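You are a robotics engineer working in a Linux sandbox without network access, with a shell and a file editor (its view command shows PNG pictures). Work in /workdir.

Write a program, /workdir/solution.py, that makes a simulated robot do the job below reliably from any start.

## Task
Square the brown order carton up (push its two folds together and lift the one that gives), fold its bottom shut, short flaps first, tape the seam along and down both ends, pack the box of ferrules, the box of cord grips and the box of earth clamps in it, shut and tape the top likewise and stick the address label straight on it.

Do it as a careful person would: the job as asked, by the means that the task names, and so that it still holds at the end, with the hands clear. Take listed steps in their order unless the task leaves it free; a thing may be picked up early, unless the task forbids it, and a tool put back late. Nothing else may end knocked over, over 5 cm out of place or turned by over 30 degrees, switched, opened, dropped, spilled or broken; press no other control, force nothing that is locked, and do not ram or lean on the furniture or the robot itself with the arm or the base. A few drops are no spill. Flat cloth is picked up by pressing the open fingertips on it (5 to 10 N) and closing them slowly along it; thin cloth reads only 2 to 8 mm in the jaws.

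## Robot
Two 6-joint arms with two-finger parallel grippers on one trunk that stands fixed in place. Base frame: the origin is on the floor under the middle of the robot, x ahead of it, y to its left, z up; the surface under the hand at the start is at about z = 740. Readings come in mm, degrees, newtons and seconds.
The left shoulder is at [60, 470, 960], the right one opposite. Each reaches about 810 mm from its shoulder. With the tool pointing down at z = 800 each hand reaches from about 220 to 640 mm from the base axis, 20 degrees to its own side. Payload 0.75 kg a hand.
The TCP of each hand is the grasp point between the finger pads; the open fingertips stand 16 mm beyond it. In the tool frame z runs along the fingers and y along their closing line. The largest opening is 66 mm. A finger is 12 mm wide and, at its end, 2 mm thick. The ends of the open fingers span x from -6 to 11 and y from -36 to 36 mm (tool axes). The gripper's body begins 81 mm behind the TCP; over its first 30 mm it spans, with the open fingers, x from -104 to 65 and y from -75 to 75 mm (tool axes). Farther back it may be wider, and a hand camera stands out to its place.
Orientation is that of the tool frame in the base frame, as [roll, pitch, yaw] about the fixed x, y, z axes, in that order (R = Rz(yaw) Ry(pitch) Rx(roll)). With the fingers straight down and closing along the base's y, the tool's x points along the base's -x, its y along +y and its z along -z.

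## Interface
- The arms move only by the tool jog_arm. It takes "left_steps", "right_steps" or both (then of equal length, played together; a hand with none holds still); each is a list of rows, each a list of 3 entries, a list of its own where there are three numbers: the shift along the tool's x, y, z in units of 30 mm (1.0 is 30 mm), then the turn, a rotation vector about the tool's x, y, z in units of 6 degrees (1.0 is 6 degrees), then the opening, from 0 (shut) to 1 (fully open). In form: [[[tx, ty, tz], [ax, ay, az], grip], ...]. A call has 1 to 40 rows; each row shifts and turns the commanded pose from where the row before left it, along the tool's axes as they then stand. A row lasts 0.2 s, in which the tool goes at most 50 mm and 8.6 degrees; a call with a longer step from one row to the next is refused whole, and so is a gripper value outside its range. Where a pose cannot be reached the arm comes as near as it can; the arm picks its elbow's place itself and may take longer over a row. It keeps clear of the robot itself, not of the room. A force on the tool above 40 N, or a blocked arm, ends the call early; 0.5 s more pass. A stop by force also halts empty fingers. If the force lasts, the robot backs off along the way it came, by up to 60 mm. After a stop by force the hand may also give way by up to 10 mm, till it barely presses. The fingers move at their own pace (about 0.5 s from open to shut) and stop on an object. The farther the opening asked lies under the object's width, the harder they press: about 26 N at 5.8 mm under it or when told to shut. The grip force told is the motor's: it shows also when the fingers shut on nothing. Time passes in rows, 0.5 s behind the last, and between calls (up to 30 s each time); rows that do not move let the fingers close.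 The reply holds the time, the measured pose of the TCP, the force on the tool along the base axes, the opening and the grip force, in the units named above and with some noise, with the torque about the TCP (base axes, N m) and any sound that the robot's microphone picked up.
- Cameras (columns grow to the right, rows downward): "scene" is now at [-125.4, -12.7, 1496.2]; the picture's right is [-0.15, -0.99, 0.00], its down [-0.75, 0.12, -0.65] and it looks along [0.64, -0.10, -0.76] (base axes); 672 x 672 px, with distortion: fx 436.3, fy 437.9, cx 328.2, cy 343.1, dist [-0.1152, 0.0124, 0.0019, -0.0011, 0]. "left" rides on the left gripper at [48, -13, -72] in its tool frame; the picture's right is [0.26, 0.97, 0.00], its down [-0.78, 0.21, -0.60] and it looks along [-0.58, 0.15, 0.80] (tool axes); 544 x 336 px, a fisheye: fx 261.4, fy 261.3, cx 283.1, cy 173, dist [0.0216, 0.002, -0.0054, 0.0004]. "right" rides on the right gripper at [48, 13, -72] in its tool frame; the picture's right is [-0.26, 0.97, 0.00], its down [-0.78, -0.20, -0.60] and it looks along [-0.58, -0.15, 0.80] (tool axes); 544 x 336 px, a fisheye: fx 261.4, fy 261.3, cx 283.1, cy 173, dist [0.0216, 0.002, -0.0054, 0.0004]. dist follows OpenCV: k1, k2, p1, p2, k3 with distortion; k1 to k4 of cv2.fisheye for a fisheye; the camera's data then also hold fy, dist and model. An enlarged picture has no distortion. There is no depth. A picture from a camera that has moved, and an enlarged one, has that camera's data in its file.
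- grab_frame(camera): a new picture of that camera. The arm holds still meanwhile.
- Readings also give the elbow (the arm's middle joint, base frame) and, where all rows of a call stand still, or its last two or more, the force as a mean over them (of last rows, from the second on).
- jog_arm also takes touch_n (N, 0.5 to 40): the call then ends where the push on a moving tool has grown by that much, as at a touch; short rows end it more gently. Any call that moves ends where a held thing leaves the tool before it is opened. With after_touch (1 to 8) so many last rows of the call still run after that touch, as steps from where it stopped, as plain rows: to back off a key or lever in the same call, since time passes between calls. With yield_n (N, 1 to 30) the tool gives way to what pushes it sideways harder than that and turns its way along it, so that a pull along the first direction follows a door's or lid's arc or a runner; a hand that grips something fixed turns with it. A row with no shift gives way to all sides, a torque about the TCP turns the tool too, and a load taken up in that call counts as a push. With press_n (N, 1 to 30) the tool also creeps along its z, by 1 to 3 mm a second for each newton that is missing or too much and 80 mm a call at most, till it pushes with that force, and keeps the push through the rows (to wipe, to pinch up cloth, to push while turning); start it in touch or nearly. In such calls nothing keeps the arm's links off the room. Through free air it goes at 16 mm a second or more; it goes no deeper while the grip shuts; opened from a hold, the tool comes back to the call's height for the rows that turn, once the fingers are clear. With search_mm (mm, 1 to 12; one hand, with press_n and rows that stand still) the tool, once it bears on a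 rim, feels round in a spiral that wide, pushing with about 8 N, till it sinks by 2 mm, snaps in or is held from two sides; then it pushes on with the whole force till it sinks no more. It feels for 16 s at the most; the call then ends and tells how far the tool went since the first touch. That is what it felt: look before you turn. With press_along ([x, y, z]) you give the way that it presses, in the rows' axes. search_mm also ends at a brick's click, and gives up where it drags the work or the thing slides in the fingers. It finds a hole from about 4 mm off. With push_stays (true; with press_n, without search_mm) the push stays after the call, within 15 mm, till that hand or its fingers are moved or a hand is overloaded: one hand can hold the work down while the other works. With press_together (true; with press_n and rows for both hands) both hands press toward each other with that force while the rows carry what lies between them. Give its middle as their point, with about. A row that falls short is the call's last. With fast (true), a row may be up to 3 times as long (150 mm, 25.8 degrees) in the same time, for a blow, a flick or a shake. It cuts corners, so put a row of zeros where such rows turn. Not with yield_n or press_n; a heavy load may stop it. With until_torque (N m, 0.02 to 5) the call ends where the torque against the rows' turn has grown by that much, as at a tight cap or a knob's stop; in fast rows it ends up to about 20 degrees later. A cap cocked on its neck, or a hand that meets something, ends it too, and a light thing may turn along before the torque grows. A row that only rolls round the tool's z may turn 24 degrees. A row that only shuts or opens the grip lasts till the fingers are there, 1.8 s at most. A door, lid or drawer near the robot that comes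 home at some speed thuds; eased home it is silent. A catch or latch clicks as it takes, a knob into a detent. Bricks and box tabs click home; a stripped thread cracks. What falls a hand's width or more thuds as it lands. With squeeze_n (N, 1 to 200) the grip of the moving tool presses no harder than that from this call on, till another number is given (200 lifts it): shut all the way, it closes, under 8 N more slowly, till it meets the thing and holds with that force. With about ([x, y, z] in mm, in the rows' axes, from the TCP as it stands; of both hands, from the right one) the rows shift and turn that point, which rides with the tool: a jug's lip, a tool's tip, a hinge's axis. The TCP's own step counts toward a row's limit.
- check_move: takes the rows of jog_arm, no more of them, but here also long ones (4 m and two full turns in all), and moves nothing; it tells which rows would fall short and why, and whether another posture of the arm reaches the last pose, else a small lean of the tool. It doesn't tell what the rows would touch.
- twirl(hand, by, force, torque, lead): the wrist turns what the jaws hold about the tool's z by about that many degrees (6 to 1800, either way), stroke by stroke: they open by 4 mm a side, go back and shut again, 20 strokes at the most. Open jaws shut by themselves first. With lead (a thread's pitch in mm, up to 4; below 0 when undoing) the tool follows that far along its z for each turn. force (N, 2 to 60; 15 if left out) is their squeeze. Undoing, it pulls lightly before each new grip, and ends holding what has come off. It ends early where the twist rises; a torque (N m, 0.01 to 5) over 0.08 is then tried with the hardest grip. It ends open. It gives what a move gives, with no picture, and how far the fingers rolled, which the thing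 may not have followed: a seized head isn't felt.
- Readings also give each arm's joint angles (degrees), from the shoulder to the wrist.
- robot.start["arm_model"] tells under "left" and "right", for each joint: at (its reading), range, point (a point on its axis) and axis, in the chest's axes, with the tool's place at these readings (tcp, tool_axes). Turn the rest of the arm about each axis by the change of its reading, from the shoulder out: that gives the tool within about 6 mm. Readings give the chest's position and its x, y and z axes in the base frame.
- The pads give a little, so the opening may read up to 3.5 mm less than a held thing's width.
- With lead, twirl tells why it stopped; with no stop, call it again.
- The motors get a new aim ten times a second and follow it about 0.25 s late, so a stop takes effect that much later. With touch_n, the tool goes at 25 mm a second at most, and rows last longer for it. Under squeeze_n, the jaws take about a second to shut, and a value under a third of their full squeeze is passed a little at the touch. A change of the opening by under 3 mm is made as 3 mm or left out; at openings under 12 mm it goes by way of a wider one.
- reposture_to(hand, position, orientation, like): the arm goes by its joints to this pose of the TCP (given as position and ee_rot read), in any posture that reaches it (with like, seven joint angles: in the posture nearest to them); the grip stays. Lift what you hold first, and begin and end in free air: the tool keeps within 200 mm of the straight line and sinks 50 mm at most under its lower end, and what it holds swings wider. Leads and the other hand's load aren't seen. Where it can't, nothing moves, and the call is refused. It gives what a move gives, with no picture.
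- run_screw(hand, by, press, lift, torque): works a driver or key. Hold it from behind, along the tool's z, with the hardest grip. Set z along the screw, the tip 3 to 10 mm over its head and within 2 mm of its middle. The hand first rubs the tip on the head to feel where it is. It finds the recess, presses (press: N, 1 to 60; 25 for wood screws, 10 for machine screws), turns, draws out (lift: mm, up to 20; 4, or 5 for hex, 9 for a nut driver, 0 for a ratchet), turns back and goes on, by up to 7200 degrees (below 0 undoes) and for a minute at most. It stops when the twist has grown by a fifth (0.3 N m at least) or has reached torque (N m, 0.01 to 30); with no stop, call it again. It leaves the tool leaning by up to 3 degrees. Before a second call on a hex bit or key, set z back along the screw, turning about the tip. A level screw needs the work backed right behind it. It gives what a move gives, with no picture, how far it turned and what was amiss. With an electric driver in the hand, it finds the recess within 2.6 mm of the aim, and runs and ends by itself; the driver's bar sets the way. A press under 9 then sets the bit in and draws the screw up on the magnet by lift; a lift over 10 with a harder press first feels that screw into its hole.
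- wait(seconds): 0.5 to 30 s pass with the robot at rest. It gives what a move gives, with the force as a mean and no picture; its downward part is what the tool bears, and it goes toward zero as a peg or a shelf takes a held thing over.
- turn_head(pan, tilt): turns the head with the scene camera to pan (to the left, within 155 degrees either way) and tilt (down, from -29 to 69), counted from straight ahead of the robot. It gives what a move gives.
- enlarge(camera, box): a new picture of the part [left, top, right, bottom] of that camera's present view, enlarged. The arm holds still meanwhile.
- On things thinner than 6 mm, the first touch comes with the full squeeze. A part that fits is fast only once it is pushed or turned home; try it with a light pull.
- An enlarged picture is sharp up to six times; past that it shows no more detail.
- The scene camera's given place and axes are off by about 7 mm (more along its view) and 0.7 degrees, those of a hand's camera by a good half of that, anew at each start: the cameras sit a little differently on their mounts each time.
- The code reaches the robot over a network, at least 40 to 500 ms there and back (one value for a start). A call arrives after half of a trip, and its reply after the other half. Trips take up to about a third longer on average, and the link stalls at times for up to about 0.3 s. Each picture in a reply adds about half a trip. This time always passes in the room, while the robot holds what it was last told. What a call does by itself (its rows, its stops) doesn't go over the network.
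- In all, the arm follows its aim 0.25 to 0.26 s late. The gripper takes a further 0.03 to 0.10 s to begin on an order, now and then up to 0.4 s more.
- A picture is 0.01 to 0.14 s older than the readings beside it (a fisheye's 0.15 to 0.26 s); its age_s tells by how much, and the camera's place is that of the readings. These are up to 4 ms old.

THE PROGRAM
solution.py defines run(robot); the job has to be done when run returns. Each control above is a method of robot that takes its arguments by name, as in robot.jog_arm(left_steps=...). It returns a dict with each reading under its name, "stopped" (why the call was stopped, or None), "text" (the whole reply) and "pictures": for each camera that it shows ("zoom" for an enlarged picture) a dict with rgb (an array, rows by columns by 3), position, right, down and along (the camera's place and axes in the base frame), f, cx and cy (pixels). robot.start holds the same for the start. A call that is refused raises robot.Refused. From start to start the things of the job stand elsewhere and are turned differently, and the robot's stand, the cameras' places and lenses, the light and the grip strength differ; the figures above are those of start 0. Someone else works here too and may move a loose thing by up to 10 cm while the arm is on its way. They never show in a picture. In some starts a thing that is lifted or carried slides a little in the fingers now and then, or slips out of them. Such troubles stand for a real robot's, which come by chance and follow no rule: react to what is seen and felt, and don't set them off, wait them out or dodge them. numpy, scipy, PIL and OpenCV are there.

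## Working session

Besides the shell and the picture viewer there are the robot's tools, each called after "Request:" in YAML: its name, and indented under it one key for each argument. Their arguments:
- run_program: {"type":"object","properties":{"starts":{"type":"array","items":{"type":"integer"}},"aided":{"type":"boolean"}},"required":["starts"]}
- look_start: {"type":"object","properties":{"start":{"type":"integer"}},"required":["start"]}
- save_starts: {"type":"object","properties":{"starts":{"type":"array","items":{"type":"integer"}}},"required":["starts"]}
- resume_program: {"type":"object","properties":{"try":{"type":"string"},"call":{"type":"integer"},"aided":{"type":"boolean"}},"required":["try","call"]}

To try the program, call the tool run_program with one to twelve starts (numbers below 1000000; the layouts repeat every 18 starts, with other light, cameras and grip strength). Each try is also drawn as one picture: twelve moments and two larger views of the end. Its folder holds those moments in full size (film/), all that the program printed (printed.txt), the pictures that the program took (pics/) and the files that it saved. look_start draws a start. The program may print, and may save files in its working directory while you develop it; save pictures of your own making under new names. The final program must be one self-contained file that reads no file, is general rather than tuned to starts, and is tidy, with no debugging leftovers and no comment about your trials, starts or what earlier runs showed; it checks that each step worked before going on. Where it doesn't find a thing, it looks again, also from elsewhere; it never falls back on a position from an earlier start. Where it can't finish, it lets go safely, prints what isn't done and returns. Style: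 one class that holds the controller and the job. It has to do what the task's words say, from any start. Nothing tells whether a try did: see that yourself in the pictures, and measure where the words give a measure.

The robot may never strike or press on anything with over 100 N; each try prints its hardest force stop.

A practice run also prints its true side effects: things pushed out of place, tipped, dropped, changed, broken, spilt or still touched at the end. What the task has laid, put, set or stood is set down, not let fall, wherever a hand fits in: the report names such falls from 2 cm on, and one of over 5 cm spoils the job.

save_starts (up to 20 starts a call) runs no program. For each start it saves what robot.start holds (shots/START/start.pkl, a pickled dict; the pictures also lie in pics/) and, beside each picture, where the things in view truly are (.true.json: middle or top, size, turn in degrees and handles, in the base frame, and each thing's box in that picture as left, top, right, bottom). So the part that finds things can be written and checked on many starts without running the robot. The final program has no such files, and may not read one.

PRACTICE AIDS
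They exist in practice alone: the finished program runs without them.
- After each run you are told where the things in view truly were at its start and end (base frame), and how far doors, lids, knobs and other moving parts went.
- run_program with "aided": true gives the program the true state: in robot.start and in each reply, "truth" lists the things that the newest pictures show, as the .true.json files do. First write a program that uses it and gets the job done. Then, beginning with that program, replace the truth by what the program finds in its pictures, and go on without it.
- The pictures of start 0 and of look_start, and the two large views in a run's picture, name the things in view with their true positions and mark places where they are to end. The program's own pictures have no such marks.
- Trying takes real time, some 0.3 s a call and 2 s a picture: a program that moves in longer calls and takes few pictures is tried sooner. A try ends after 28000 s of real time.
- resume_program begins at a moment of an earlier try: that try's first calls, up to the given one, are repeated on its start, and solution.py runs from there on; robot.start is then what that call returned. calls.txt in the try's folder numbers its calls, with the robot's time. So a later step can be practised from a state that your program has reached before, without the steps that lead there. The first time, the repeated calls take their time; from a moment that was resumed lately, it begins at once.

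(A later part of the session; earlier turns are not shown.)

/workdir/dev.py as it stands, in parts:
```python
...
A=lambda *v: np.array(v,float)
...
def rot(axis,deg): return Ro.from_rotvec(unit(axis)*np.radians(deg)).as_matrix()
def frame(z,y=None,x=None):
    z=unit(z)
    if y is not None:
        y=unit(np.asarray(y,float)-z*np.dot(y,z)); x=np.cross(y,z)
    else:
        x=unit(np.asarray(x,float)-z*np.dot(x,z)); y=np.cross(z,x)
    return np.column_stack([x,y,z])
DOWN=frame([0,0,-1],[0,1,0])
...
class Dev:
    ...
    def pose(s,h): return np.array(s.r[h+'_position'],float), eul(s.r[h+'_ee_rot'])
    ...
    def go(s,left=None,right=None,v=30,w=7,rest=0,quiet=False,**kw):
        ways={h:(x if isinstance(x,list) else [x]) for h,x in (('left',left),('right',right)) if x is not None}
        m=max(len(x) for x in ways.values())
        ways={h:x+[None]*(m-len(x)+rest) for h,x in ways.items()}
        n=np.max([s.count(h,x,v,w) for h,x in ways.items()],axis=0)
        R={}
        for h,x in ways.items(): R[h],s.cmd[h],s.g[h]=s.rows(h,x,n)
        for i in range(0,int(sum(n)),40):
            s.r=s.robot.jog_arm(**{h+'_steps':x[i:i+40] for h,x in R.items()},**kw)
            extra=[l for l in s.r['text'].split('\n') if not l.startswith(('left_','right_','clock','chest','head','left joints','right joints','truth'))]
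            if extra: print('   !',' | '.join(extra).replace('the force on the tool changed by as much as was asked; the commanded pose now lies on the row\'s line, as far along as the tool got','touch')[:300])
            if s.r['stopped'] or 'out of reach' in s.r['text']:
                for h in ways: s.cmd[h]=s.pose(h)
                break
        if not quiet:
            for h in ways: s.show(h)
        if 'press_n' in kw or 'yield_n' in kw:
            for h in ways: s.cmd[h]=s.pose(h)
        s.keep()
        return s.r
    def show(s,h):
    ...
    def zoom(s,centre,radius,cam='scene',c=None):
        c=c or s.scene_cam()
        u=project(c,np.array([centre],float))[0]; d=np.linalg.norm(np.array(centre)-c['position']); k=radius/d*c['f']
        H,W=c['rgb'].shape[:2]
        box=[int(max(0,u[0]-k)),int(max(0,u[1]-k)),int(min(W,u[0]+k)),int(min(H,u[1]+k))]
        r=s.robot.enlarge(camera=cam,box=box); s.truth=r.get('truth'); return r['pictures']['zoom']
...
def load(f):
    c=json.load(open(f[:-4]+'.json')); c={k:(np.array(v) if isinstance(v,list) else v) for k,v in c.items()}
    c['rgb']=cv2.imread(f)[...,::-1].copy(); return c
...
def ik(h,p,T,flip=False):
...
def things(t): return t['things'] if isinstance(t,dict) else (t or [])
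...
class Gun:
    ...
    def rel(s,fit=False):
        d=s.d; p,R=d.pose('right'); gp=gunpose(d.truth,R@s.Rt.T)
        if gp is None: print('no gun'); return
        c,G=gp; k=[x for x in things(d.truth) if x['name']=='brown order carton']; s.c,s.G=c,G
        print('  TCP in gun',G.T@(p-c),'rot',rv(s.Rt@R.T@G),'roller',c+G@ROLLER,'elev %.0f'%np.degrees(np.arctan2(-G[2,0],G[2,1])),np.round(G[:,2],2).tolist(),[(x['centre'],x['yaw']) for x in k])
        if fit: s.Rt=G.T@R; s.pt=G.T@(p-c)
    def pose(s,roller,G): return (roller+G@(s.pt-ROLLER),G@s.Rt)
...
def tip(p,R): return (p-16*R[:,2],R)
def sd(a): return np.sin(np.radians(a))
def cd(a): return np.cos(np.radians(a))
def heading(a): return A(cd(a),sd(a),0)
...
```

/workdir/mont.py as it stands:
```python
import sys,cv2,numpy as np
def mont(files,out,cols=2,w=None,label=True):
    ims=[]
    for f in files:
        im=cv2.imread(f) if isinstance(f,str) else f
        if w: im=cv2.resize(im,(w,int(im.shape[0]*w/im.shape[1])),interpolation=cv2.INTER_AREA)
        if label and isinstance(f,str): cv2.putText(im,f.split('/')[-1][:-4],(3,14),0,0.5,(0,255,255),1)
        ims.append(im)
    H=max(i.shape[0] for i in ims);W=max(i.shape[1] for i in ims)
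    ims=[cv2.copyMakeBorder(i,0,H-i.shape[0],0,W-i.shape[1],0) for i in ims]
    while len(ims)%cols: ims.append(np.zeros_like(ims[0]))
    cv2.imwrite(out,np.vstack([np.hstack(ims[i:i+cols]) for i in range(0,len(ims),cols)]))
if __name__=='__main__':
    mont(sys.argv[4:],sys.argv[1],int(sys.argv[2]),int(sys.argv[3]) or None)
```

Request:
resume_program:
  try: "049_start3"
  call: 120
  aided: true

```text
start 3: the program crashed; ended at 248 s after 15 calls; force stops 0; side effects: none; picture: runs/051_start3/film.png
truly, at the start (base frame, mm): brown order carton middle [385.0, -100.0, 742.0], turned -75.0 degrees; box of ferrules middle [299.0, 115.0, 765.0], turned -87.0 degrees; brown order carton inside top [337.0, -113.0, 813.0], turned -75.0 degrees; box of cord grips middle [391.0, 115.0, 766.0], turned -94.0 degrees; box of earth clamps middle [483.0, 115.0, 764.0], turned -88.0 degrees; address label middle [470.0, 266.0, 815.0], turned -87.0 degrees; order tray middle [391.0, 115.0, 745.0], turned -90.0 degrees; brown order carton left bottom flap middle [293.0, -93.0, 748.0], turned to 0.0 degrees (shut 90.0, open 0.0); brown order carton front bottom flap middle [297.0, -124.0, 742.0], turned to 0.0 degrees (shut 90.0, open 0.0); brown order carton left wall middle [377.0, -71.0, 748.0], turned to 2.0 degrees (shut 90.0, open 0.0); label feeder middle [503.0, 268.0, 777.0], turned -87.0 degrees; brown order carton left top flap middle [462.0, -48.0, 748.0], turned to 0.0 degrees (shut 90.0, open 0.0); brown order carton back bottom flap middle [333.0, -259.0, 751.0], turned to 0.0 degrees (shut 90.0, open 0.0); brown order carton front top flap middle [473.0, -76.0, 742.0], turned to 0.0 degrees (shut 90.0, open 0.0); brown order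 carton back wall middle [421.0, -235.0, 751.0], turned to 178.0 degrees (shut 90.0, open 0.0); brown order carton back top flap middle [510.0, -211.0, 751.0], turned to 0.0 degrees (shut 90.0, open 0.0)
truly, at the end (base frame, mm): brown order carton middle [394.0, -78.0, 866.0], turned 173.0 degrees; box of ferrules middle [299.0, 115.0, 765.0], turned -87.0 degrees; brown order carton inside top [385.0, -149.0, 916.0], turned 173.0 degrees; box of cord grips middle [391.0, 115.0, 766.0], turned -94.0 degrees; box of earth clamps middle [483.0, 115.0, 764.0], turned -88.0 degrees; address label middle [470.0, 266.0, 815.0], turned -87.0 degrees; brown order carton right bottom flap middle [316.0, -142.0, 916.0], turned to 92.8 degrees (shut 90.0, open 0.0); brown order carton back bottom flap middle [369.0, -219.0, 958.0], turned to 1.2 degrees (shut 90.0, open 0.0); brown order carton front bottom flap middle [394.0, -79.0, 958.0], turned to 0.4 degrees (shut 90.0, open 0.0); brown order carton right wall middle [281.0, -136.0, 866.0], turned to 87.2 degrees (shut 90.0, open 0.0); brown order carton left bottom flap middle [448.0, -156.0, 925.0], turned to 78.6 degrees (shut 90.0, open 0.0); brown order carton back wall middle [369.0, -220.0, 866.0], turned to 92.8 degrees (shut 90.0, open 0.0); brown order carton right top flap middle [281.0, -136.0, 779.0], turned to -0.0 degrees (shut 90.0, open 0.0); brown order carton left wall middle [483.0, -162.0, 866.0], turned to 87.2 degrees (shut 90.0, open 0.0); brown order carton back top flap middle [369.0, -219.0, 775.0], turned to 1.0 degrees (shut 90.0, open 0.0); brown order carton front top flap middle [394.0, -79.0, 775.0], turned to 0.5 degrees (shut 90.0, open 0.0)
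truly, parts that move: brown order carton left bottom flap turns from 90 (shut) to 0 (open) degrees: 0 at the start, 0 to 78.6 on the way, 78.6 at the end; brown order carton front bottom flap turns from 90 (shut) to 0 (open) degrees: 0 at the start, 0 to 0.4 on the way, 0.4 at the end; brown order carton left wall turns from 90 (shut) to 0 (open) degrees: 2 at the start, 2 to 87.3 on the way, 87.2 at the end; brown order carton left top flap turns from 90 (shut) to 0 (open) degrees: 0 at the start, 0 to 0 on the way, 0 at the end; brown order carton back bottom flap turns from 90 (shut) to 0 (open) degrees: 0 at the start, 0 to 1.2 on the way, 1.2 at the end; brown order carton front top flap turns from 90 (shut) to 0 (open) degrees: 0 at the start, 0 to 0.6 on the way, 0.5 at the end; brown order carton back wall turns from 90 (shut) to 0 (open) degrees: 178 at the start, 92.7 to 178 on the way, 92.8 at the end; brown order carton back top flap turns from 90 (shut) to 0 (open) degrees: 0 at the start, 0 to 1.1 on the way, 1 at the end
state restored (0.39999999999997726, '225.8_200_319.pkl')
t226 r err [-0.7 -2.2 -7.7] F [ 0.6  1.4 -4.5] w 0.0   C theta 87.3 ([394.0, -76.0, 866.0], 173.0, 90) {'right B': 83.3, 'back B': 1.2, 'left B': 78.6}
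t234 r err [-1.5  0.2  6. ] F [-0.4  0.5  5.3] w 65.7   C theta 87.2 ([395.0, -76.0, 866.0], 173.0, 90) {'right B': 118.1, 'back B': 1.2, 'left B': 78.6}
t237 r err [-1.2 -0.9  1.8] F [-1.1 -1.5  2.3] w 41.1   C theta 87.2 ([394.0, -77.0, 866.0], 173.0, 90) {'right B': 128.4, 'back B': 1.2, 'left B': 78.6, 'back T': 1.1}
t239 r err [ 1.6 -1.7 -0.1] F [5.  6.1 2.4] w 30.3   C theta 87.2 ([397.0, -78.0, 867.0], 173.0, 90) {'right B': 139.7, 'back B': 1.2, 'left B': 78.6, 'back T': 1.1}
   ! stopped in row 2 (right hand): the held thing left the tool; the commanded pose is now the measured one
t241 r err [0. 0. 0.] F [-0.4 -0.6  2.1] w 25.2   C theta 87.2 ([399.0, -79.0, 866.0], 173.0, 90) {'right B': 148.3, 'back B': 1.2, 'left B': 78.6, 'back T': 1.1}
t243 r err [ 2.5 -0.7 -2.1] F [ 3.6  5.2 -1. ] w 18.3   C theta 87.2 ([398.0, -78.0, 866.0], 172.0, 90) {'right B': 155.9, 'back B': 1.2, 'left B': 78.6}
t248 r err [-0.6  0.1 -8.6] F [ 0.8  2.2 -3.7] w 66.0   C theta 87.2 ([394.0, -78.0, 866.0], 173.0, 90) {'right B': 92.8, 'back B': 1.2, 'left B': 78.6}
Traceback (most recent call last):
  File "solution.py", line 9, in run
    th,c,T=look(); a=heading(c['yaw']+180); b=np.cross(Z,a); C=A(*T['inside']['top'][:2],919)
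                                                                  ~^^^^^^^^^^
KeyError: 'inside'
```

```bash
cd /workdir
python3 - <<'E'
s=open('/workdir/dev.py').read()
s=s.replace("""                for h in ways: s.cmd[h]=s.pose(h)
                break
""","""                for h in ways: s.cmd[h]=s.pose(h)
                if 'held thing left' in str(s.r['stopped'])+s.r['text']:
                    import re
                    k=i+int(re.search(r'row (\\d+)',s.r['text']).group(1))-1; j=int(np.searchsorted(np.cumsum(n),k,side='right'))
                    rem={h:[(w_ or (None,None)) for w_ in x[j:]] for h,x in full.items()}
                    return s.go(**rem,v=v,w=w,quiet=quiet,**kw)
                break
""")
s=s.replace("""        R={}
        for h,x in ways.items(): R[h]""","""        R={}; full={}
        for h,x in ways.items():
            p_,R_=s.cmd[h]; g_=s.g[h]; full[h]=[]
            for w_ in x:
                w_=w_ or (None,None); p_=p_ if w_[0] is None else w_[0]; R_=R_ if w_[1] is None else w_[1]; g_=w_[2] if len(w_)>2 and w_[2] is not None else g_
                full[h].append((p_,R_,g_))
        for h,x in ways.items(): R[h]""")
s+='''
def _stand(s,z=919,at=A(390,-160,900),r=250,show=True):
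    if show: s.brief()
    s.zoom(at,r); th,c,T=s.carton()
    a=heading(c['yaw']+180); C=A(*c['centre'])+72*heading(c['yaw']+90); C[2]=z
    return C,a,np.cross(Z,a)
Dev.stand=_stand
'''
open('/workdir/dev.py','w').write(s)
E
tail -2 runs/051_start3/calls.txt
cat > solution.py <<'E'
import sys; sys.path.insert(0,'/workdir')
from dev import *
def run(robot):
    d=Dev(robot); look=d.stand
    go=lambda way,**k: d.go(right=way,quiet=True,**k)
    C,a,b=look()
    i=-a; H=C-100*i+5*b; R=rot(np.cross(Z,i),-5)@frame(-Z,x=-b); sg=np.sign(R[:,1]@i)
    at=lambda dd,z,w:(H+dd*i+z*Z-R@A(0,sg*w/2,16),R,w/66)
    d.goq(right=at(45,90,66),quiet=True)
    go([at(45,-32,66)],v=10,rest=1)
    go([at(w-8,-32,w) for w in (50,40,30,24,20)],v=5,rest=3); look()
    go([at(45,-32,66),at(45,90,66)],v=10,rest=1)
    for s,top in ((1,35),(-1,50)):
        C,a,b=look(923)
        i=s*b; ax=np.cross(Z,i); H=C-72*i-50*a
        R0=frame(-Z,x=-a); sg=-np.sign(R0[:,1]@i)
        def at(ph,r,al=None,w=0):
            R=rot(ax,ph if al is None else al)@R0
            return (H+r*rot(ax,ph)@Z-R@A(0,sg*w/2,16),R)
        d.goq(right=at(0,90)+(.7,),quiet=True)
        go([at(0,42),(None,None,0),None,None],v=15,rest=2)
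        go([at(ph,42) for ph in range(5,top+1,5)],w=5,rest=2); look()
        if s==1:
            go([at(top+3*k,42-k,top-k*3,4*k)+(k*4.5/66+.08,) for k in range(1,7)],w=8,rest=1); look()
            go([at(53+5*k,36,17-k*3,24+5*k)+((35+5*k)/66,) for k in range(1,7)],w=8,rest=1); look()
            go([at(103,37,0,54)],v=6,rest=3); look()
        else:
            go([at(top,42,top-k*5,66*(k-1)/6)+(min(1,k/6),) for k in range(1,8)],w=8,rest=1); look()
            go([at(60,42,0,66),at(75,40,0,66),at(103,39,0,66)],v=6,rest=3); look()
            go([(C-50*a-6*Z+16*Z,R0,.5)],v=6,rest=3); look()
        go([(d.cmd['right'][0]+100*Z,None)],v=10,rest=2)
    look()
E
```

```text
134 247.7 s jog_arm
135 248.0 s enlarge
```

Request:
resume_program:
  try: "051_start3"
  call: 134
  aided: true

```text
start 3: the program ran to its end; ended at 309 s after 33 calls; force stops 0; side effects: none; picture: runs/052_start3/film.png
truly, at the start (base frame, mm): brown order carton middle [385.0, -100.0, 742.0], turned -75.0 degrees; box of ferrules middle [299.0, 115.0, 765.0], turned -87.0 degrees; brown order carton inside top [337.0, -113.0, 813.0], turned -75.0 degrees; box of cord grips middle [391.0, 115.0, 766.0], turned -94.0 degrees; box of earth clamps middle [483.0, 115.0, 764.0], turned -88.0 degrees; address label middle [470.0, 266.0, 815.0], turned -87.0 degrees; order tray middle [391.0, 115.0, 745.0], turned -90.0 degrees; brown order carton left bottom flap middle [293.0, -93.0, 748.0], turned to 0.0 degrees (shut 90.0, open 0.0); brown order carton front bottom flap middle [297.0, -124.0, 742.0], turned to 0.0 degrees (shut 90.0, open 0.0); brown order carton left wall middle [377.0, -71.0, 748.0], turned to 2.0 degrees (shut 90.0, open 0.0); label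 feeder middle [503.0, 268.0, 777.0], turned -87.0 degrees; brown order carton left top flap middle [462.0, -48.0, 748.0], turned to 0.0 degrees (shut 90.0, open 0.0); brown order carton back bottom flap middle [333.0, -259.0, 751.0], turned to 0.0 degrees (shut 90.0, open 0.0); brown order carton front top flap middle [473.0, -76.0, 742.0], turned to 0.0 degrees (shut 90.0, open 0.0); brown order carton back wall middle [421.0, -235.0, 751.0], turned to 178.0 degrees (shut 90.0, open 0.0); brown order carton back top flap middle [510.0, -211.0, 751.0], turned to 0.0 degrees (shut 90.0, open 0.0)
truly, at the end (base frame, mm): brown order carton middle [404.0, -118.0, 866.0], turned 169.0 degrees; box of ferrules middle [299.0, 115.0, 765.0], turned -87.0 degrees; brown order carton inside top [390.0, -190.0, 915.0], turned 169.0 degrees; box of cord grips middle [391.0, 115.0, 766.0], turned -94.0 degrees; box of earth clamps middle [483.0, 115.0, 764.0], turned -88.0 degrees; address label middle [470.0, 266.0, 815.0], turned -87.0 degrees; brown order carton front bottom flap middle [403.0, -127.0, 957.0], turned to 10.5 degrees (shut 90.0, open 0.0); brown order carton right bottom flap middle [322.0, -178.0, 917.0], turned to 90.0 degrees (shut 90.0, open 0.0); brown order carton back bottom flap middle [371.0, -255.0, 955.0], turned to 7.8 degrees (shut 90.0, open 0.0); brown order carton left bottom flap middle [452.0, -200.0, 918.0], turned to 88.0 degrees (shut 90.0, open 0.0); brown order carton right wall middle [287.0, -169.0, 865.0], turned to 87.2 degrees (shut 90.0, open 0.0); brown order carton back wall middle [370.0, -258.0, 863.0], turned to 92.8 degrees (shut 90.0, open 0.0); brown order carton left wall middle [487.0, -208.0, 865.0], turned to 87.2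 degrees (shut 90.0, open 0.0); brown order carton front top flap middle [405.0, -115.0, 775.0], turned to -1.5 degrees (shut 90.0, open 0.0); brown order carton right top flap middle [287.0, -167.0, 778.0], turned to -1.2 degrees (shut 90.0, open 0.0); order tray middle [391.0, 115.0, 745.0], turned -90.0 degrees
truly, parts that move: brown order carton left bottom flap turns from 90 (shut) to 0 (open) degrees: 0 at the start, 0 to 152.6 on the way, 88 at the end; brown order carton front bottom flap turns from 90 (shut) to 0 (open) degrees: 0 at the start, -0.7 to 24.8 on the way, 10.5 at the end; brown order carton left wall turns from 90 (shut) to 0 (open) degrees: 2 at the start, 2 to 88.7 on the way, 87.2 at the end; brown order carton left top flap turns from 90 (shut) to 0 (open) degrees: 0 at the start, 0 to 1.5 on the way, 1.5 at the end; brown order carton back bottom flap turns from 90 (shut) to 0 (open) degrees: 0 at the start, 0 to 28.3 on the way, 7.8 at the end; brown order carton front top flap turns from 90 (shut) to 0 (open) degrees: 0 at the start, -1.5 to 1.9 on the way, -1.5 at the end; brown order carton back wall turns from 90 (shut) to 0 (open) degrees: 178 at the start, 91.3 to 178 on the way, 92.8 at the end; brown order carton back top flap turns from 90 (shut) to 0 (open) degrees: 0 at the start, -51.9 to 1.8 on the way, -19.3 at the end
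5.pkl')
t248 r err [-0.6  0.2 -8.6] F [ 1.3  2.  -3.8] w 66.0   C theta 87.2 ([394.0, -78.0, 866.0], 173.0, 90) {'right B': 92.8, 'back B': 1.2, 'left B': 78.6}
   ! stopped in row 11 (right hand): the held thing left the tool; the commanded pose is now the measured one
t260 r err [-2.1  1.9  1.2] F [-4.6 -3.7 -0.7] w 20.7   C theta 87.2 ([401.0, -78.0, 869.0], 173.0, 90) {'left B': 152.5, 'back B': 1.2, 'right B': 90.3}
t264 r err [-1.8 -0.1  1.4] F [-12.6  -8.6  -5.6] w 66.0   C theta 87.2 ([408.0, -79.0, 866.0], 173.0, 90) {'left B': 91.5, 'back B': 1.2, 'right B': 90.3}
t274 r err [ 1.4 -1.6  4.2] F [-4.6 -8.   1.6] w 3.3   C theta 87.2 ([415.0, -87.0, 867.0], 170.0, 90) {'back B': 28.3, 'right B': 90.3, 'left B': 90.8, 'back T': 1.8}
t277 r err [ 0.7  0.4 -4.8] F [7.  7.6 0.9] w 32.4   C theta 87.2 ([425.0, -68.0, 866.0], 167.0, 90) {'back B': 11.9, 'right B': 90.2, 'left B': 88.3, 'front T': 1.9}
t280 r err [ 1.3  1.1 -4.1] F [5.6 6.9 0.6] w 65.1   C theta 87.3 ([428.0, -61.0, 866.0], 166.0, 90) {'right B': 90.1, 'back B': 11.6, 'left B': 88.2, 'front T': 1.9}
t282 r err [2.  0.5 5.9] F [2.8 2.7 9.5] w 65.1   C theta 87.3 ([429.0, -61.0, 866.0], 165.0, 90) {'right B': 90.1, 'back B': 11.6, 'left B': 88.2, 'front T': 1.9}
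t286 r err [-0.4 -1.4 -9.1] F [ 0.8  1.4 -4.4] w 64.8   C theta 87.3 ([431.0, -65.0, 866.0], 164.0, 90) {'back B': 11.6, 'right B': 90.1, 'left B': 88.2}
t296 r err [ 9.6  0.1 30. ] F [-0.5 -6.9 28.7] w 4.2   C theta 88.2 ([442.0, -54.0, 902.0], 161.0, 110) {'front B': 24.8, 'right B': 90.1, 'back B': 12.5, 'left B': 88.2, 'front T': 1.4, 'right T': -3.1, 'back T': -51.9}
t299 r err [-0.1 -2.1  1.8] F [-4.3 -4.2 -0.9] w 66.0   C theta 88.7 ([415.0, -94.0, 866.0], 165.0, 91) {'front B': 10.6, 'right B': 90.0, 'back B': 7.8, 'left B': 88.0, 'front T': 1.2, 'right T': -1.2, 'back T': -19.1}
t302 r err [0.9 1.8 6.6] F [0.7 0.6 3.9] w 66.0   C theta 87.9 ([413.0, -100.0, 866.0], 166.0, 91) {'front B': 10.6, 'right B': 90.0, 'left B': 88.0, 'back B': 7.8, 'front T': -1.4, 'right T': -1.2, 'back T': -19.3, 'left T': 1.5}
t305 r err [0.3 2.3 3.4] F [-0.9  0.   2.1] w 33.3   C theta 87.2 ([407.0, -115.0, 866.0], 168.0, 91) {'front B': 10.5, 'right B': 90.0, 'left B': 88.0, 'back B': 7.8, 'front T': -1.4, 'right T': -1.2, 'back T': -19.3}
t309 r err [ -0.8   0.6 -10.8] F [-0.4  0.9 -2.9] w 33.0   C theta 87.2 ([404.0, -118.0, 866.0], 169.0, 91) {'front B': 10.5, 'right B': 90.0, 'back B': 7.8, 'left B': 88.0, 'front T': -1.5, 'right T': -1.2}
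```

```bash
cd /workdir; python3 mont.py v/a.png 3 448 $(ls runs/052_start3/pics/*zoom.png | sed -n '3p;4p;5p;8p;9p;13p'); sed -n 134,145p runs/052_start3/calls.txt
```

```text
134 247.7 s jog_arm
135 248.0 s grab_frame
136 248.5 s enlarge
137 251.8 s jog_arm
138 255.5 s jog_arm
139 258.7 s jog_arm
140 259.7 s jog_arm
141 260.0 s enlarge
142 264.2 s jog_arm
143 264.5 s enlarge
144 268.3 s jog_arm
145 271.5 s jog_arm
```

View /workdir/v/a.png

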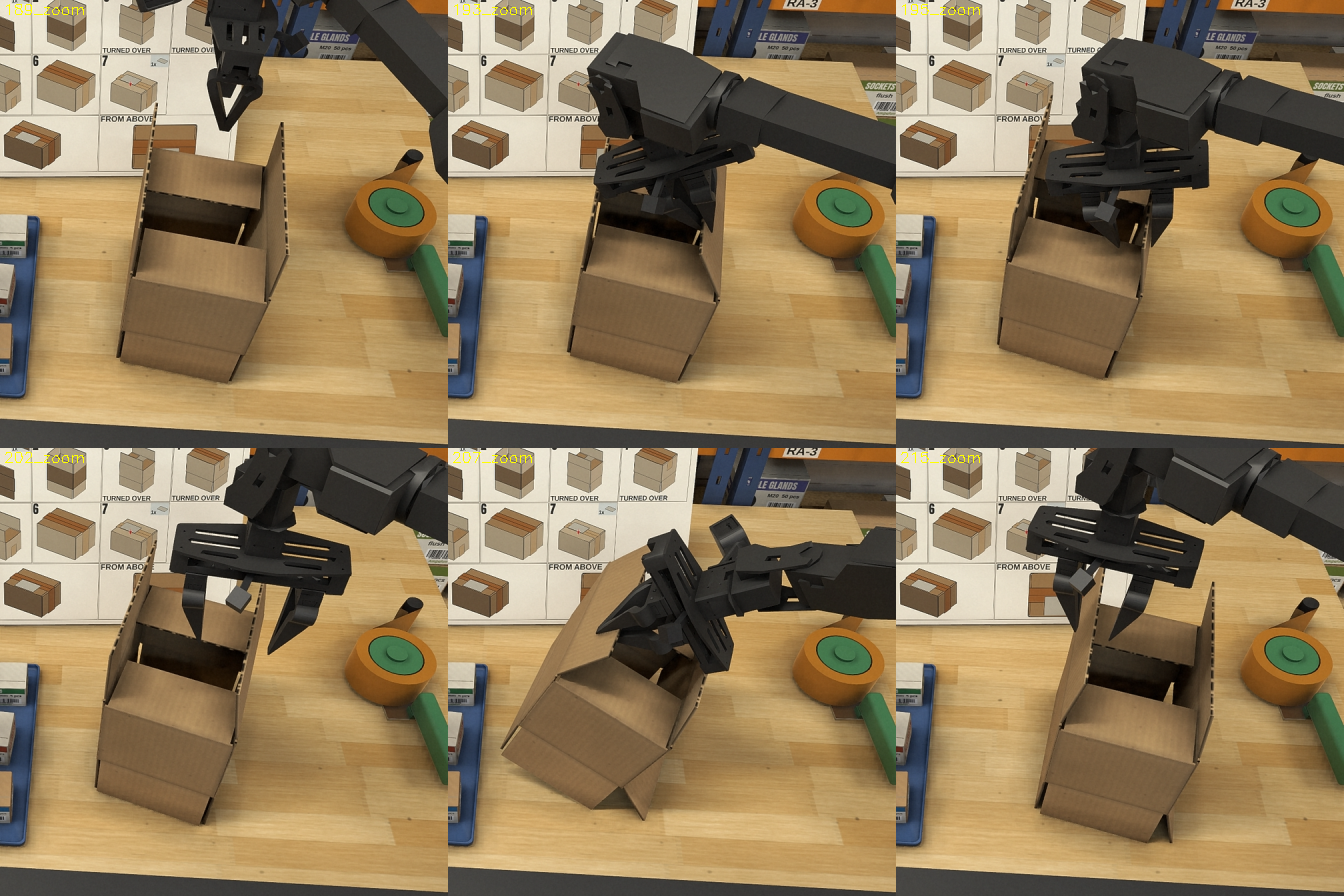

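```bash
cd /workdir
cat runs/017_start0/solution.py; cat runs/017_start0/printed.txt | cut -c1-220; python3 - <<'E'
import json,glob
for s in range(18):
    for f in glob.glob(f'/workdir/shots/{s}/pics/*.true.json'):
        for t in json.load(open(f))['things']:
            if 'gun' in t['name']: print(s,f[-20:-10],t['centre'],t['yaw'],t['tilt'],t['handles'])
E
```

```text
import sys; sys.path.insert(0,'/workdir')
from dev import *
def run(robot):
    d=Dev(robot)
    g=truth(robot.start,'green tape gun'); Rg=rot(Z,g['yaw']); o=A(*g['centre'])
    a=np.radians(38); Rt=frame(A(np.sin(a),0,-np.cos(a)),x=-X); pt=A(-46,-16,0)
    d.go(left=(A(330,250,1000),DOWN),right=(o+Rg@(pt+A(-30,0,90)),Rg@Rt),v=30,rest=2)
    d.go(right=(o+Rg@(pt+A(0,0,-2)),None),v=10,rest=3)
    d.go(right=(None,None,0),rest=4)
    def rel():
        p,R=d.pose('right'); gp=gunpose(d.truth,R@Rt.T)
        if gp is None: print('no gun'); return
        c,G=gp
        print('  gun in read tool: TCP in gun',G.T@(p-c),'rot in gun axes',rv(Rt@R.T@G),'roller',c+G@ROLLER,'xg',np.round(G[:,0],2).tolist(),'zg',np.round(G[:,2],2).tolist())
    def pose(roller,G): return (roller+G@(pt-ROLLER),G@Rt)
    d.zoom(o,200); rel()
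    d.go(right=(o+Rg@(pt+A(0,0,150)),None),v=10,rest=3)
    d.zoom(o+150*Z,220); rel()
    d.go(right=pose(A(520,-330,850),gunR(-X,45)),v=15,w=4,rest=3)
    d.zoom(A(450,-330,900),220); rel()
    d.go(right=pose(A(500,-300,850),gunR(-X,15)),v=15,w=4,rest=3)
    d.zoom(A(450,-330,880),220); rel()
    d.go(right=pose(A(500,-300,820),gunR(-X,90)),v=15,w=4,rest=3)
    d.zoom(A(450,-330,900),220); rel()
    d.go(right=pose(A(490,-300,800),gunR(-X,45)),v=15,w=4,rest=3)
    d.zoom(A(450,-330,850),220); rel()
t3 L p [330.2 248.6 998.2] err [ 0.2 -1.4 -1.8] [ 0.2  0.5 -0.2] F [ 5.5 -3.8  1.3] w 66.0 0.0 q [ 39   0 102   0  79  39]
t3 R p [ 413.8 -554.3  862.9] err [3.9 0.7 3.9] [ 0.3 -1.   0.2] F [ 1.4 -0.1  2.5] w 66.0 0.0 q [ -22    1  142   88   16 -108]
t6 R p [ 439.3 -551.1  768.7] err [-0.6  2.3  1.7] [ 0.6 -0.2 -0.1] F [-4.   0.7  4.1] w 66.0 0.1 q [ -19   24  138  140   22 -160]
t8 R p [ 439.9 -551.7  768.7] err [-0.   1.7  1.7] [ 0.5 -0.3 -0.2] F [-5.   0.   3.4] w 22.1 25.6 q [ -19   24  138  141   22 -160]
  gun in read tool: TCP in gun [-47.3 -23.3  -0.3] rot in gun axes [-0.5  0.3 -2.3] roller [ 628.9 -577.4  769. ] xg [1.0, 0.01, 0.0] zg [-0.0, -0.0, 1.0]
t14 R p [ 433.1 -549.2  904.6] err [ -6.8   4.2 -14.4] [1.1 2.  0.3] F [ 2.3 -0.1 -9.8] w 21.8 25.8 q [-19  -3 134  43  21 -59]
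  gun in read tool: TCP in gun [-41.8 -23.2   5.5] rot in gun axes [ 3.   6.1 -1.3] roller [ 614.5 -568.7  871.7] xg [0.99, 0.04, -0.14] zg [0.14, -0.07, 0.99]
t20 R p [ 410.1 -331.5  999.7] err [-1.7 -1.5 -7.3] [ 0.   1.7 -0.2] F [ 7.3 -1.5 -6.9] w 21.6 25.4 q [ -4  -7 133  80  56  13]
  gun in read tool: TCP in gun [-39.2 -16.2   8.4] rot in gun axes [ 0.4  6.4 -3.4] roller [ 498.7 -303.2  840.8] xg [0.64, 0.11, -0.76] zg [0.06, -0.99, -0.09]
t23 R p [ 328.1 -298.9  931.7] err [ 0.3  1.1 -0.2] [ 0.3  0.9 -0.3] F [ 1.7 -1.6  1.1] w 21.6 26.1 q [  5   4 163 130  71 -66]
  gun in read tool: TCP in gun [-39.  -21.4   7.9] rot in gun axes [ 3.1  6.4 -2. ] roller [ 489.4 -269.6  850.4] xg [0.95, 0.11, -0.3] zg [0.09, -0.99, -0.09]
t29 R p [ 531.3 -300.  1003.5] err [-3.2  0.  -4. ] [-0.4  0.7  0.2] F [-10.2   0.1  -4.8] w 21.6 26.6 q [ 2 26 79 53 80 80]
  gun in read tool: TCP in gun [-39.6 -16.2   4.1] rot in gun axes [-1.6  3.9 -4.1] roller [ 481.7 -286.1  826.4] xg [-0.08, 0.06, -0.99] zg [0.03, -1.0, -0.06]
t33 R p [ 380.8 -299.9  951.4] err [-1.   0.1 -5.6] [ 0.1  1.6 -0.5] F [ 6.6 -0.6 -7.7] w 21.6 26.2 q [  3  -5 143  94  50  -2]
  gun in read tool: TCP in gun [-37.8 -17.4   9.3] rot in gun axes [ 1.5  6.6 -3.1] roller [ 470.6 -269.6  795.3] xg [0.64, 0.11, -0.76] zg [0.05, -0.99, -0.1]
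0 /000_scene [485.0, -535.0, 769.0] 3.0 0 [[392.0, -556.0, 769.0]]
0 /000_right [485.0, -535.0, 769.0] 3.0 0 [[392.0, -556.0, 769.0]]
0 s/000_left [485.0, -535.0, 769.0] 3.0 0 [[392.0, -556.0, 769.0]]
1 /000_scene [459.0, -390.0, 769.0] 14.0 0 [[372.0, -428.0, 769.0]]
1 /000_right [459.0, -390.0, 769.0] 14.0 0 [[372.0, -428.0, 769.0]]
1 s/000_left [459.0, -390.0, 769.0] 14.0 0 [[372.0, -428.0, 769.0]]
4 /000_scene [590.0, -551.0, 769.0] 3.0 0 [[498.0, -574.0, 769.0]]
4 /000_right [590.0, -551.0, 769.0] 3.0 0 [[498.0, -574.0, 769.0]]
4 s/000_left [590.0, -551.0, 769.0] 3.0 0 [[498.0, -574.0, 769.0]]
7 /000_scene [421.0, -535.0, 769.0] 1.0 0 [[328.0, -554.0, 769.0]]
7 /000_right [421.0, -535.0, 769.0] 1.0 0 [[328.0, -554.0, 769.0]]
7 s/000_left [421.0, -535.0, 769.0] 1.0 0 [[328.0, -554.0, 769.0]]
10 /000_scene [486.0, -535.0, 769.0] -1.0 0 [[392.0, -551.0, 769.0]]
10 /000_right [486.0, -535.0, 769.0] -1.0 0 [[392.0, -551.0, 769.0]]
10 s/000_left [486.0, -535.0, 769.0] -1.0 0 [[392.0, -551.0, 769.0]]
15 /000_scene [446.0, -512.0, 769.0] 7.0 0 [[356.0, -541.0, 769.0]]
15 /000_right [446.0, -512.0, 769.0] 7.0 0 [[356.0, -541.0, 769.0]]
15 s/000_left [446.0, -512.0, 769.0] 7.0 0 [[356.0, -541.0, 769.0]]
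16 /000_scene [421.0, -510.0, 769.0] 11.0 0 [[333.0, -545.0, 769.0]]
16 /000_right [421.0, -510.0, 769.0] 11.0 0 [[333.0, -545.0, 769.0]]
16 s/000_left [421.0, -510.0, 769.0] 11.0 0 [[333.0, -545.0, 769.0]]
```

```bash
cd /workdir; cat > solution.py <<'E'
import sys; sys.path.insert(0,'/workdir')
from dev import *
def run(robot):
    d=Dev(robot); look=d.stand
    C,a,b=look(923)
    t=45
    RL=frame(-b*cd(t)-Z*sd(t),x=-Z); RR=frame(b*cd(t)-Z*sd(t),x=Z)
    def at(s,ph,r):
        i=-s*b; M=rot(np.cross(Z,i),ph); return tip(C-72*i+M@(r*Z-4*i),RL if s>0 else RR)
    up=lambda x,k:(x[0]+k*Z,x[1])
    for s,h in ((1,'left'),(-1,'right')): print(h,[ik(h,*x) for x in (up(at(s,-25,55),60),at(s,0,55),at(s,95,52))])
    d.go(right=(d.cmd['right'][0]+A(-60,-150,30),None,0),quiet=True)
    d.goq(left=at(1,-30,60)+(0,),right=at(-1,-30,60)+(0,),quiet=True)
    for p0,p1 in ((-20,10),(15,40),(45,70),(75,105)):
        d.go(left=[at(1,ph,52) for ph in range(p0,p1+1,5)],right=[at(-1,ph,52) for ph in range(p0,p1+1,5)],v=6,rest=2,quiet=True); d.brief('left'); look()
    d.go(left=[at(1,60,55),at(1,10,90)],right=[at(-1,60,55),at(-1,10,90)],v=10,rest=2,quiet=True); look()
    d.goq(left=(A(300,150,1020),DOWN),quiet=True)
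    d.zoom(A(500,-467,770),200); g=next(x for x in things(d.truth) if 'gun' in x['name']); print(g)
    Rg=rot(Z,g['yaw']); o=A(*g['centre']); G=Gun(d)
    d.goq(right=(o+Rg@(G.pt+A(-30,0,110)),Rg@G.Rt,1),quiet=True)
    d.go(right=[(o+Rg@(G.pt+A(-25,0,40)),None),(o+Rg@(G.pt+A(0,0,-2)),None)],v=10,rest=3)
    d.go(right=(None,None,0),rest=4)
    d.go(right=(o+Rg@(G.pt+A(0,0,150)),None),v=10,rest=3)
    d.zoom(o+150*Z,220); G.rel()
E
```

```text
(no output)
```

Request:
resume_program:
  try: "052_start3"
  call: 142
  aided: true

```text
start 3: the program crashed; ended at 296 s after 16 calls; force stops 0; side effects: none; picture: runs/053_start3/film.png
truly, at the start (base frame, mm): brown order carton middle [385.0, -100.0, 742.0], turned -75.0 degrees; box of ferrules middle [299.0, 115.0, 765.0], turned -87.0 degrees; brown order carton inside top [337.0, -113.0, 813.0], turned -75.0 degrees; box of cord grips middle [391.0, 115.0, 766.0], turned -94.0 degrees; box of earth clamps middle [483.0, 115.0, 764.0], turned -88.0 degrees; address label middle [470.0, 266.0, 815.0], turned -87.0 degrees; order tray middle [391.0, 115.0, 745.0], turned -90.0 degrees; brown order carton left bottom flap middle [293.0, -93.0, 748.0], turned to 0.0 degrees (shut 90.0, open 0.0); brown order carton front bottom flap middle [297.0, -124.0, 742.0], turned to 0.0 degrees (shut 90.0, open 0.0); brown order carton left wall middle [377.0, -71.0, 748.0], turned to 2.0 degrees (shut 90.0, open 0.0); label feeder middle [503.0, 268.0, 777.0], turned -87.0 degrees; brown order carton left top flap middle [462.0, -48.0, 748.0], turned to 0.0 degrees (shut 90.0, open 0.0); brown order carton back bottom flap middle [333.0, -259.0, 751.0], turned to 0.0 degrees (shut 90.0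, open 0.0); brown order carton front top flap middle [473.0, -76.0, 742.0], turned to 0.0 degrees (shut 90.0, open 0.0); brown order carton back wall middle [421.0, -235.0, 751.0], turned to 178.0 degrees (shut 90.0, open 0.0); brown order carton back top flap middle [510.0, -211.0, 751.0], turned to 0.0 degrees (shut 90.0, open 0.0)
truly, at the end (base frame, mm): brown order carton middle [404.0, -144.0, 866.0], turned 160.0 degrees; box of ferrules middle [299.0, 115.0, 765.0], turned -87.0 degrees; brown order carton inside top [380.0, -211.0, 916.0], turned 160.0 degrees; box of cord grips middle [391.0, 115.0, 766.0], turned -94.0 degrees; box of earth clamps middle [483.0, 115.0, 764.0], turned -88.0 degrees; address label middle [470.0, 266.0, 815.0], turned -87.0 degrees; brown order carton back bottom flap middle [356.0, -256.0, 951.0], turned to 36.6 degrees (shut 90.0, open 0.0); brown order carton front bottom flap middle [404.0, -145.0, 958.0], turned to 1.5 degrees (shut 90.0, open 0.0); brown order carton left bottom flap middle [439.0, -231.0, 919.0], turned to 89.0 degrees (shut 90.0, open 0.0); brown order carton right bottom flap middle [314.0, -189.0, 918.0], turned to 90.0 degrees (shut 90.0, open 0.0); brown order carton back wall middle [349.0, -276.0, 866.0], turned to 92.8 degrees (shut 90.0, open 0.0); brown order carton left wall middle [472.0, -245.0, 866.0], turned to 87.2 degrees (shut 90.0, open 0.0); brown order carton right wall middle [281.0, -175.0, 866.0], turned to 87.2 degrees (shut 90.0, open 0.0); brown order carton back top flap middle [349.0, -275.0, 775.0], turned to 2.0 degrees (shut 90.0, open 0.0); brown order carton left top flap middle [472.0, -245.0, 779.0], turned to 0.0 degrees (shut 90.0, open 0.0); brown order carton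 front top flap middle [404.0, -144.0, 775.0], turned to 0.7 degrees (shut 90.0, open 0.0)
truly, parts that move: brown order carton left bottom flap turns from 90 (shut) to 0 (open) degrees: 0 at the start, 0 to 152.6 on the way, 89 at the end; brown order carton front bottom flap turns from 90 (shut) to 0 (open) degrees: 0 at the start, 0 to 12.8 on the way, 1.5 at the end; brown order carton left wall turns from 90 (shut) to 0 (open) degrees: 2 at the start, 2 to 87.2 on the way, 87.2 at the end; brown order carton left top flap turns from 90 (shut) to 0 (open) degrees: 0 at the start, 0 to 0 on the way, 0 at the end; brown order carton back bottom flap turns from 90 (shut) to 0 (open) degrees: 0 at the start, 0 to 70.7 on the way, 36.6 at the end; brown order carton front top flap turns from 90 (shut) to 0 (open) degrees: 0 at the start, -1.1 to 0.8 on the way, 0.7 at the end; brown order carton back wall turns from 90 (shut) to 0 (open) degrees: 178 at the start, 92.8 to 178 on the way, 92.8 at the end; brown order carton back top flap turns from 90 (shut) to 0 (open) degrees: 0 at the start, 0 to 2.3 on the way, 2 at the end
state restored (0.30000000000001137, '264.2_200_473.pkl')
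t264 r err [-1.7 -0.3  1.3] F [-11.3  -8.1  -5.3] w 66.0   C theta 87.2 ([408.0, -79.0, 866.0], 173.0, 90) {'left B': 91.5, 'back B': 1.2, 'right B': 90.3}
left [array([ 45.1,  35.8,  51.2,  37.4,  66.5, -59. ]), array([ 47. ,  40. ,  53.9,  38.8,  59.9, -62.1]), array([ 51.3,  53.3,  39.8,  36.7,  57.9, -57.5])]
right [array([ 12.8,  -6.1, 111.8,  47.2,  65.1,  92.5]), array([ 16.6,  -1. , 116.8,  51.6,  55.8,  86.3]), array([ 25. ,   8.9, 116.2,  58.7,  44.5,  81.9])]
t278 l err [8.6 7.7 1.2] F [-9.9 14.1 -2.2] w 0.0t278 r err [ 0.4 -7.4  1.2] F [-5.6 -5.9  0.2] w 0.0   C theta 87.2 ([408.0, -81.0, 866.0], 173.0, 90) {'front B': 5.5, 'back B': 7.0, 'left B': 91.5, 'right B': 90.3}
t281 l err [28.2 19.6  2.1] F [-8.7 17.5 -1.3] w 0.0t281 r err [  3.5 -13.1  -1.2] F [-6.1 -9.2  1.2] w 0.0   C theta 87.2 ([411.0, -88.0, 866.0], 170.0, 90) {'front B': 12.8, 'back B': 33.6, 'left B': 91.4, 'right B': 90.3, 'back T': 2.0}
t284 l err [-0.6  0.5  0. ] F [-3.3  6.1  1.4] w 0.0t284 r err [-1.6 -2.5  2.8] F [-4.7 -3.3  1.7] w 0.0   C theta 87.2 ([407.0, -139.0, 866.0], 160.0, 90) {'front B': 1.7, 'back B': 48.1, 'left B': 89.1, 'right B': 90.0, 'back T': 2.3}
t287 l err [ 0.6 -0.8  7.4] F [ 1.8 -1.2  2.7] w 0.0t287 r err [ 2.1  3.3 10.5] F [1.  1.4 7.1] w 0.0   C theta 87.2 ([406.0, -143.0, 867.0], 160.0, 90) {'front B': 1.5, 'left B': 89.0, 'back B': 70.7, 'right B': 90.0, 'front T': -1.1}
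t291 r err [-3.  -0.3 -8. ] F [ 1.1  1.  -3.7] w 0.0   C theta 87.2 ([404.0, -144.0, 866.0], 160.0, 90) {'front B': 1.5, 'back B': 36.6, 'left B': 89.0, 'right B': 90.0, 'back T': 2.0}
Traceback (most recent call last):
  File "solution.py", line 18, in run
    d.zoom(A(500,-467,770),200); g=next(x for x in things(d.truth) if 'gun' in x['name']); print(g)
                                   ~~~~^^^^^^^^^^^^^^^^^^^^^^^^^^^^^^^^^^^^^^^^^^^^^^^^^^
StopIteration
```

```bash
cd /workdir; python3 mont.py v/a.png 3 500 $(ls runs/053_start3/pics/*zoom.png | sed -n '2p;3p;4p;5p;6p;7p')
```

```text
(no output)
```

View /workdir/v/a.png

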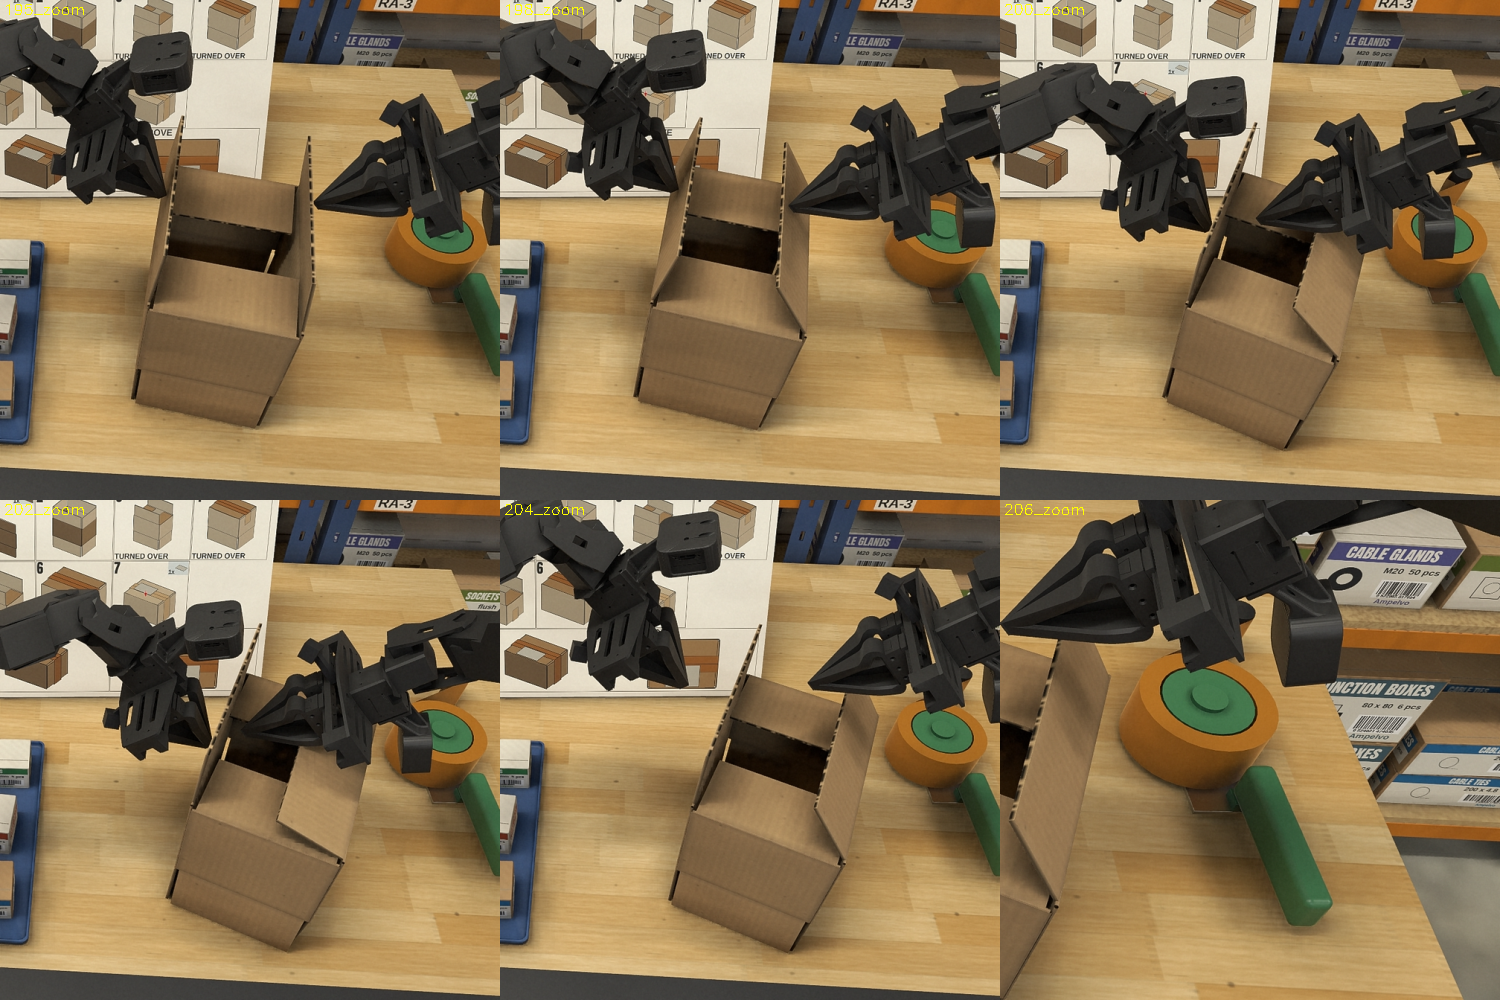

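```bash
cd /workdir
cat > solution.py <<'E'
import sys; sys.path.insert(0,'/workdir')
from dev import *
def run(robot):
    d=Dev(robot); look=d.stand
    for s in (1,-1):
        C,a,b=look(923)
        i=s*b; ax=np.cross(Z,i); H=C-72*i
        R0=frame(-Z,x=-a)
        def at(x,z,lean): return tip(H+x*i+z*Z,rot(ax,lean)@R0)
        def edge(ph,sl,dz): return at(70*sd(ph)-sl*.707-3,70*cd(ph)-sl*.707+3+dz,22)
        d.goq(right=edge(0,14,30)+(0,),quiet=True)
        d.go(right=edge(0,14,-4),v=6,rest=1,quiet=True); look()
        d.go(right=[edge(ph,14+ph*.35,-8) for ph in (5,10,15,20)],v=4,rest=1,quiet=True); look()
        d.go(right=[edge(ph,14+ph*.35,-6) for ph in (25,30,35,40,45)],v=4,rest=1,quiet=True); look()
        d.go(right=[at(33,15,12),at(38,3,3),at(39,-8,0)],v=4,rest=2,quiet=True); look()
        d.go(right=[at(35,30,0),at(25,100,0)],v=10,rest=2,quiet=True)
    C,a,b=look(923)
    d.go(right=tip(C+90*Z,R0)+(1,),rest=2,quiet=True)
    d.go(right=tip(C-10*Z,R0)+(1,),v=8,rest=2,quiet=True); look()
    d.go(right=tip(C-10*Z,R0)+(.5,),v=8,rest=2,quiet=True); look()
    d.go(right=tip(C+100*Z,R0)+(.5,),v=12,rest=2,quiet=True); look()
E
```

```text
(no output)
```

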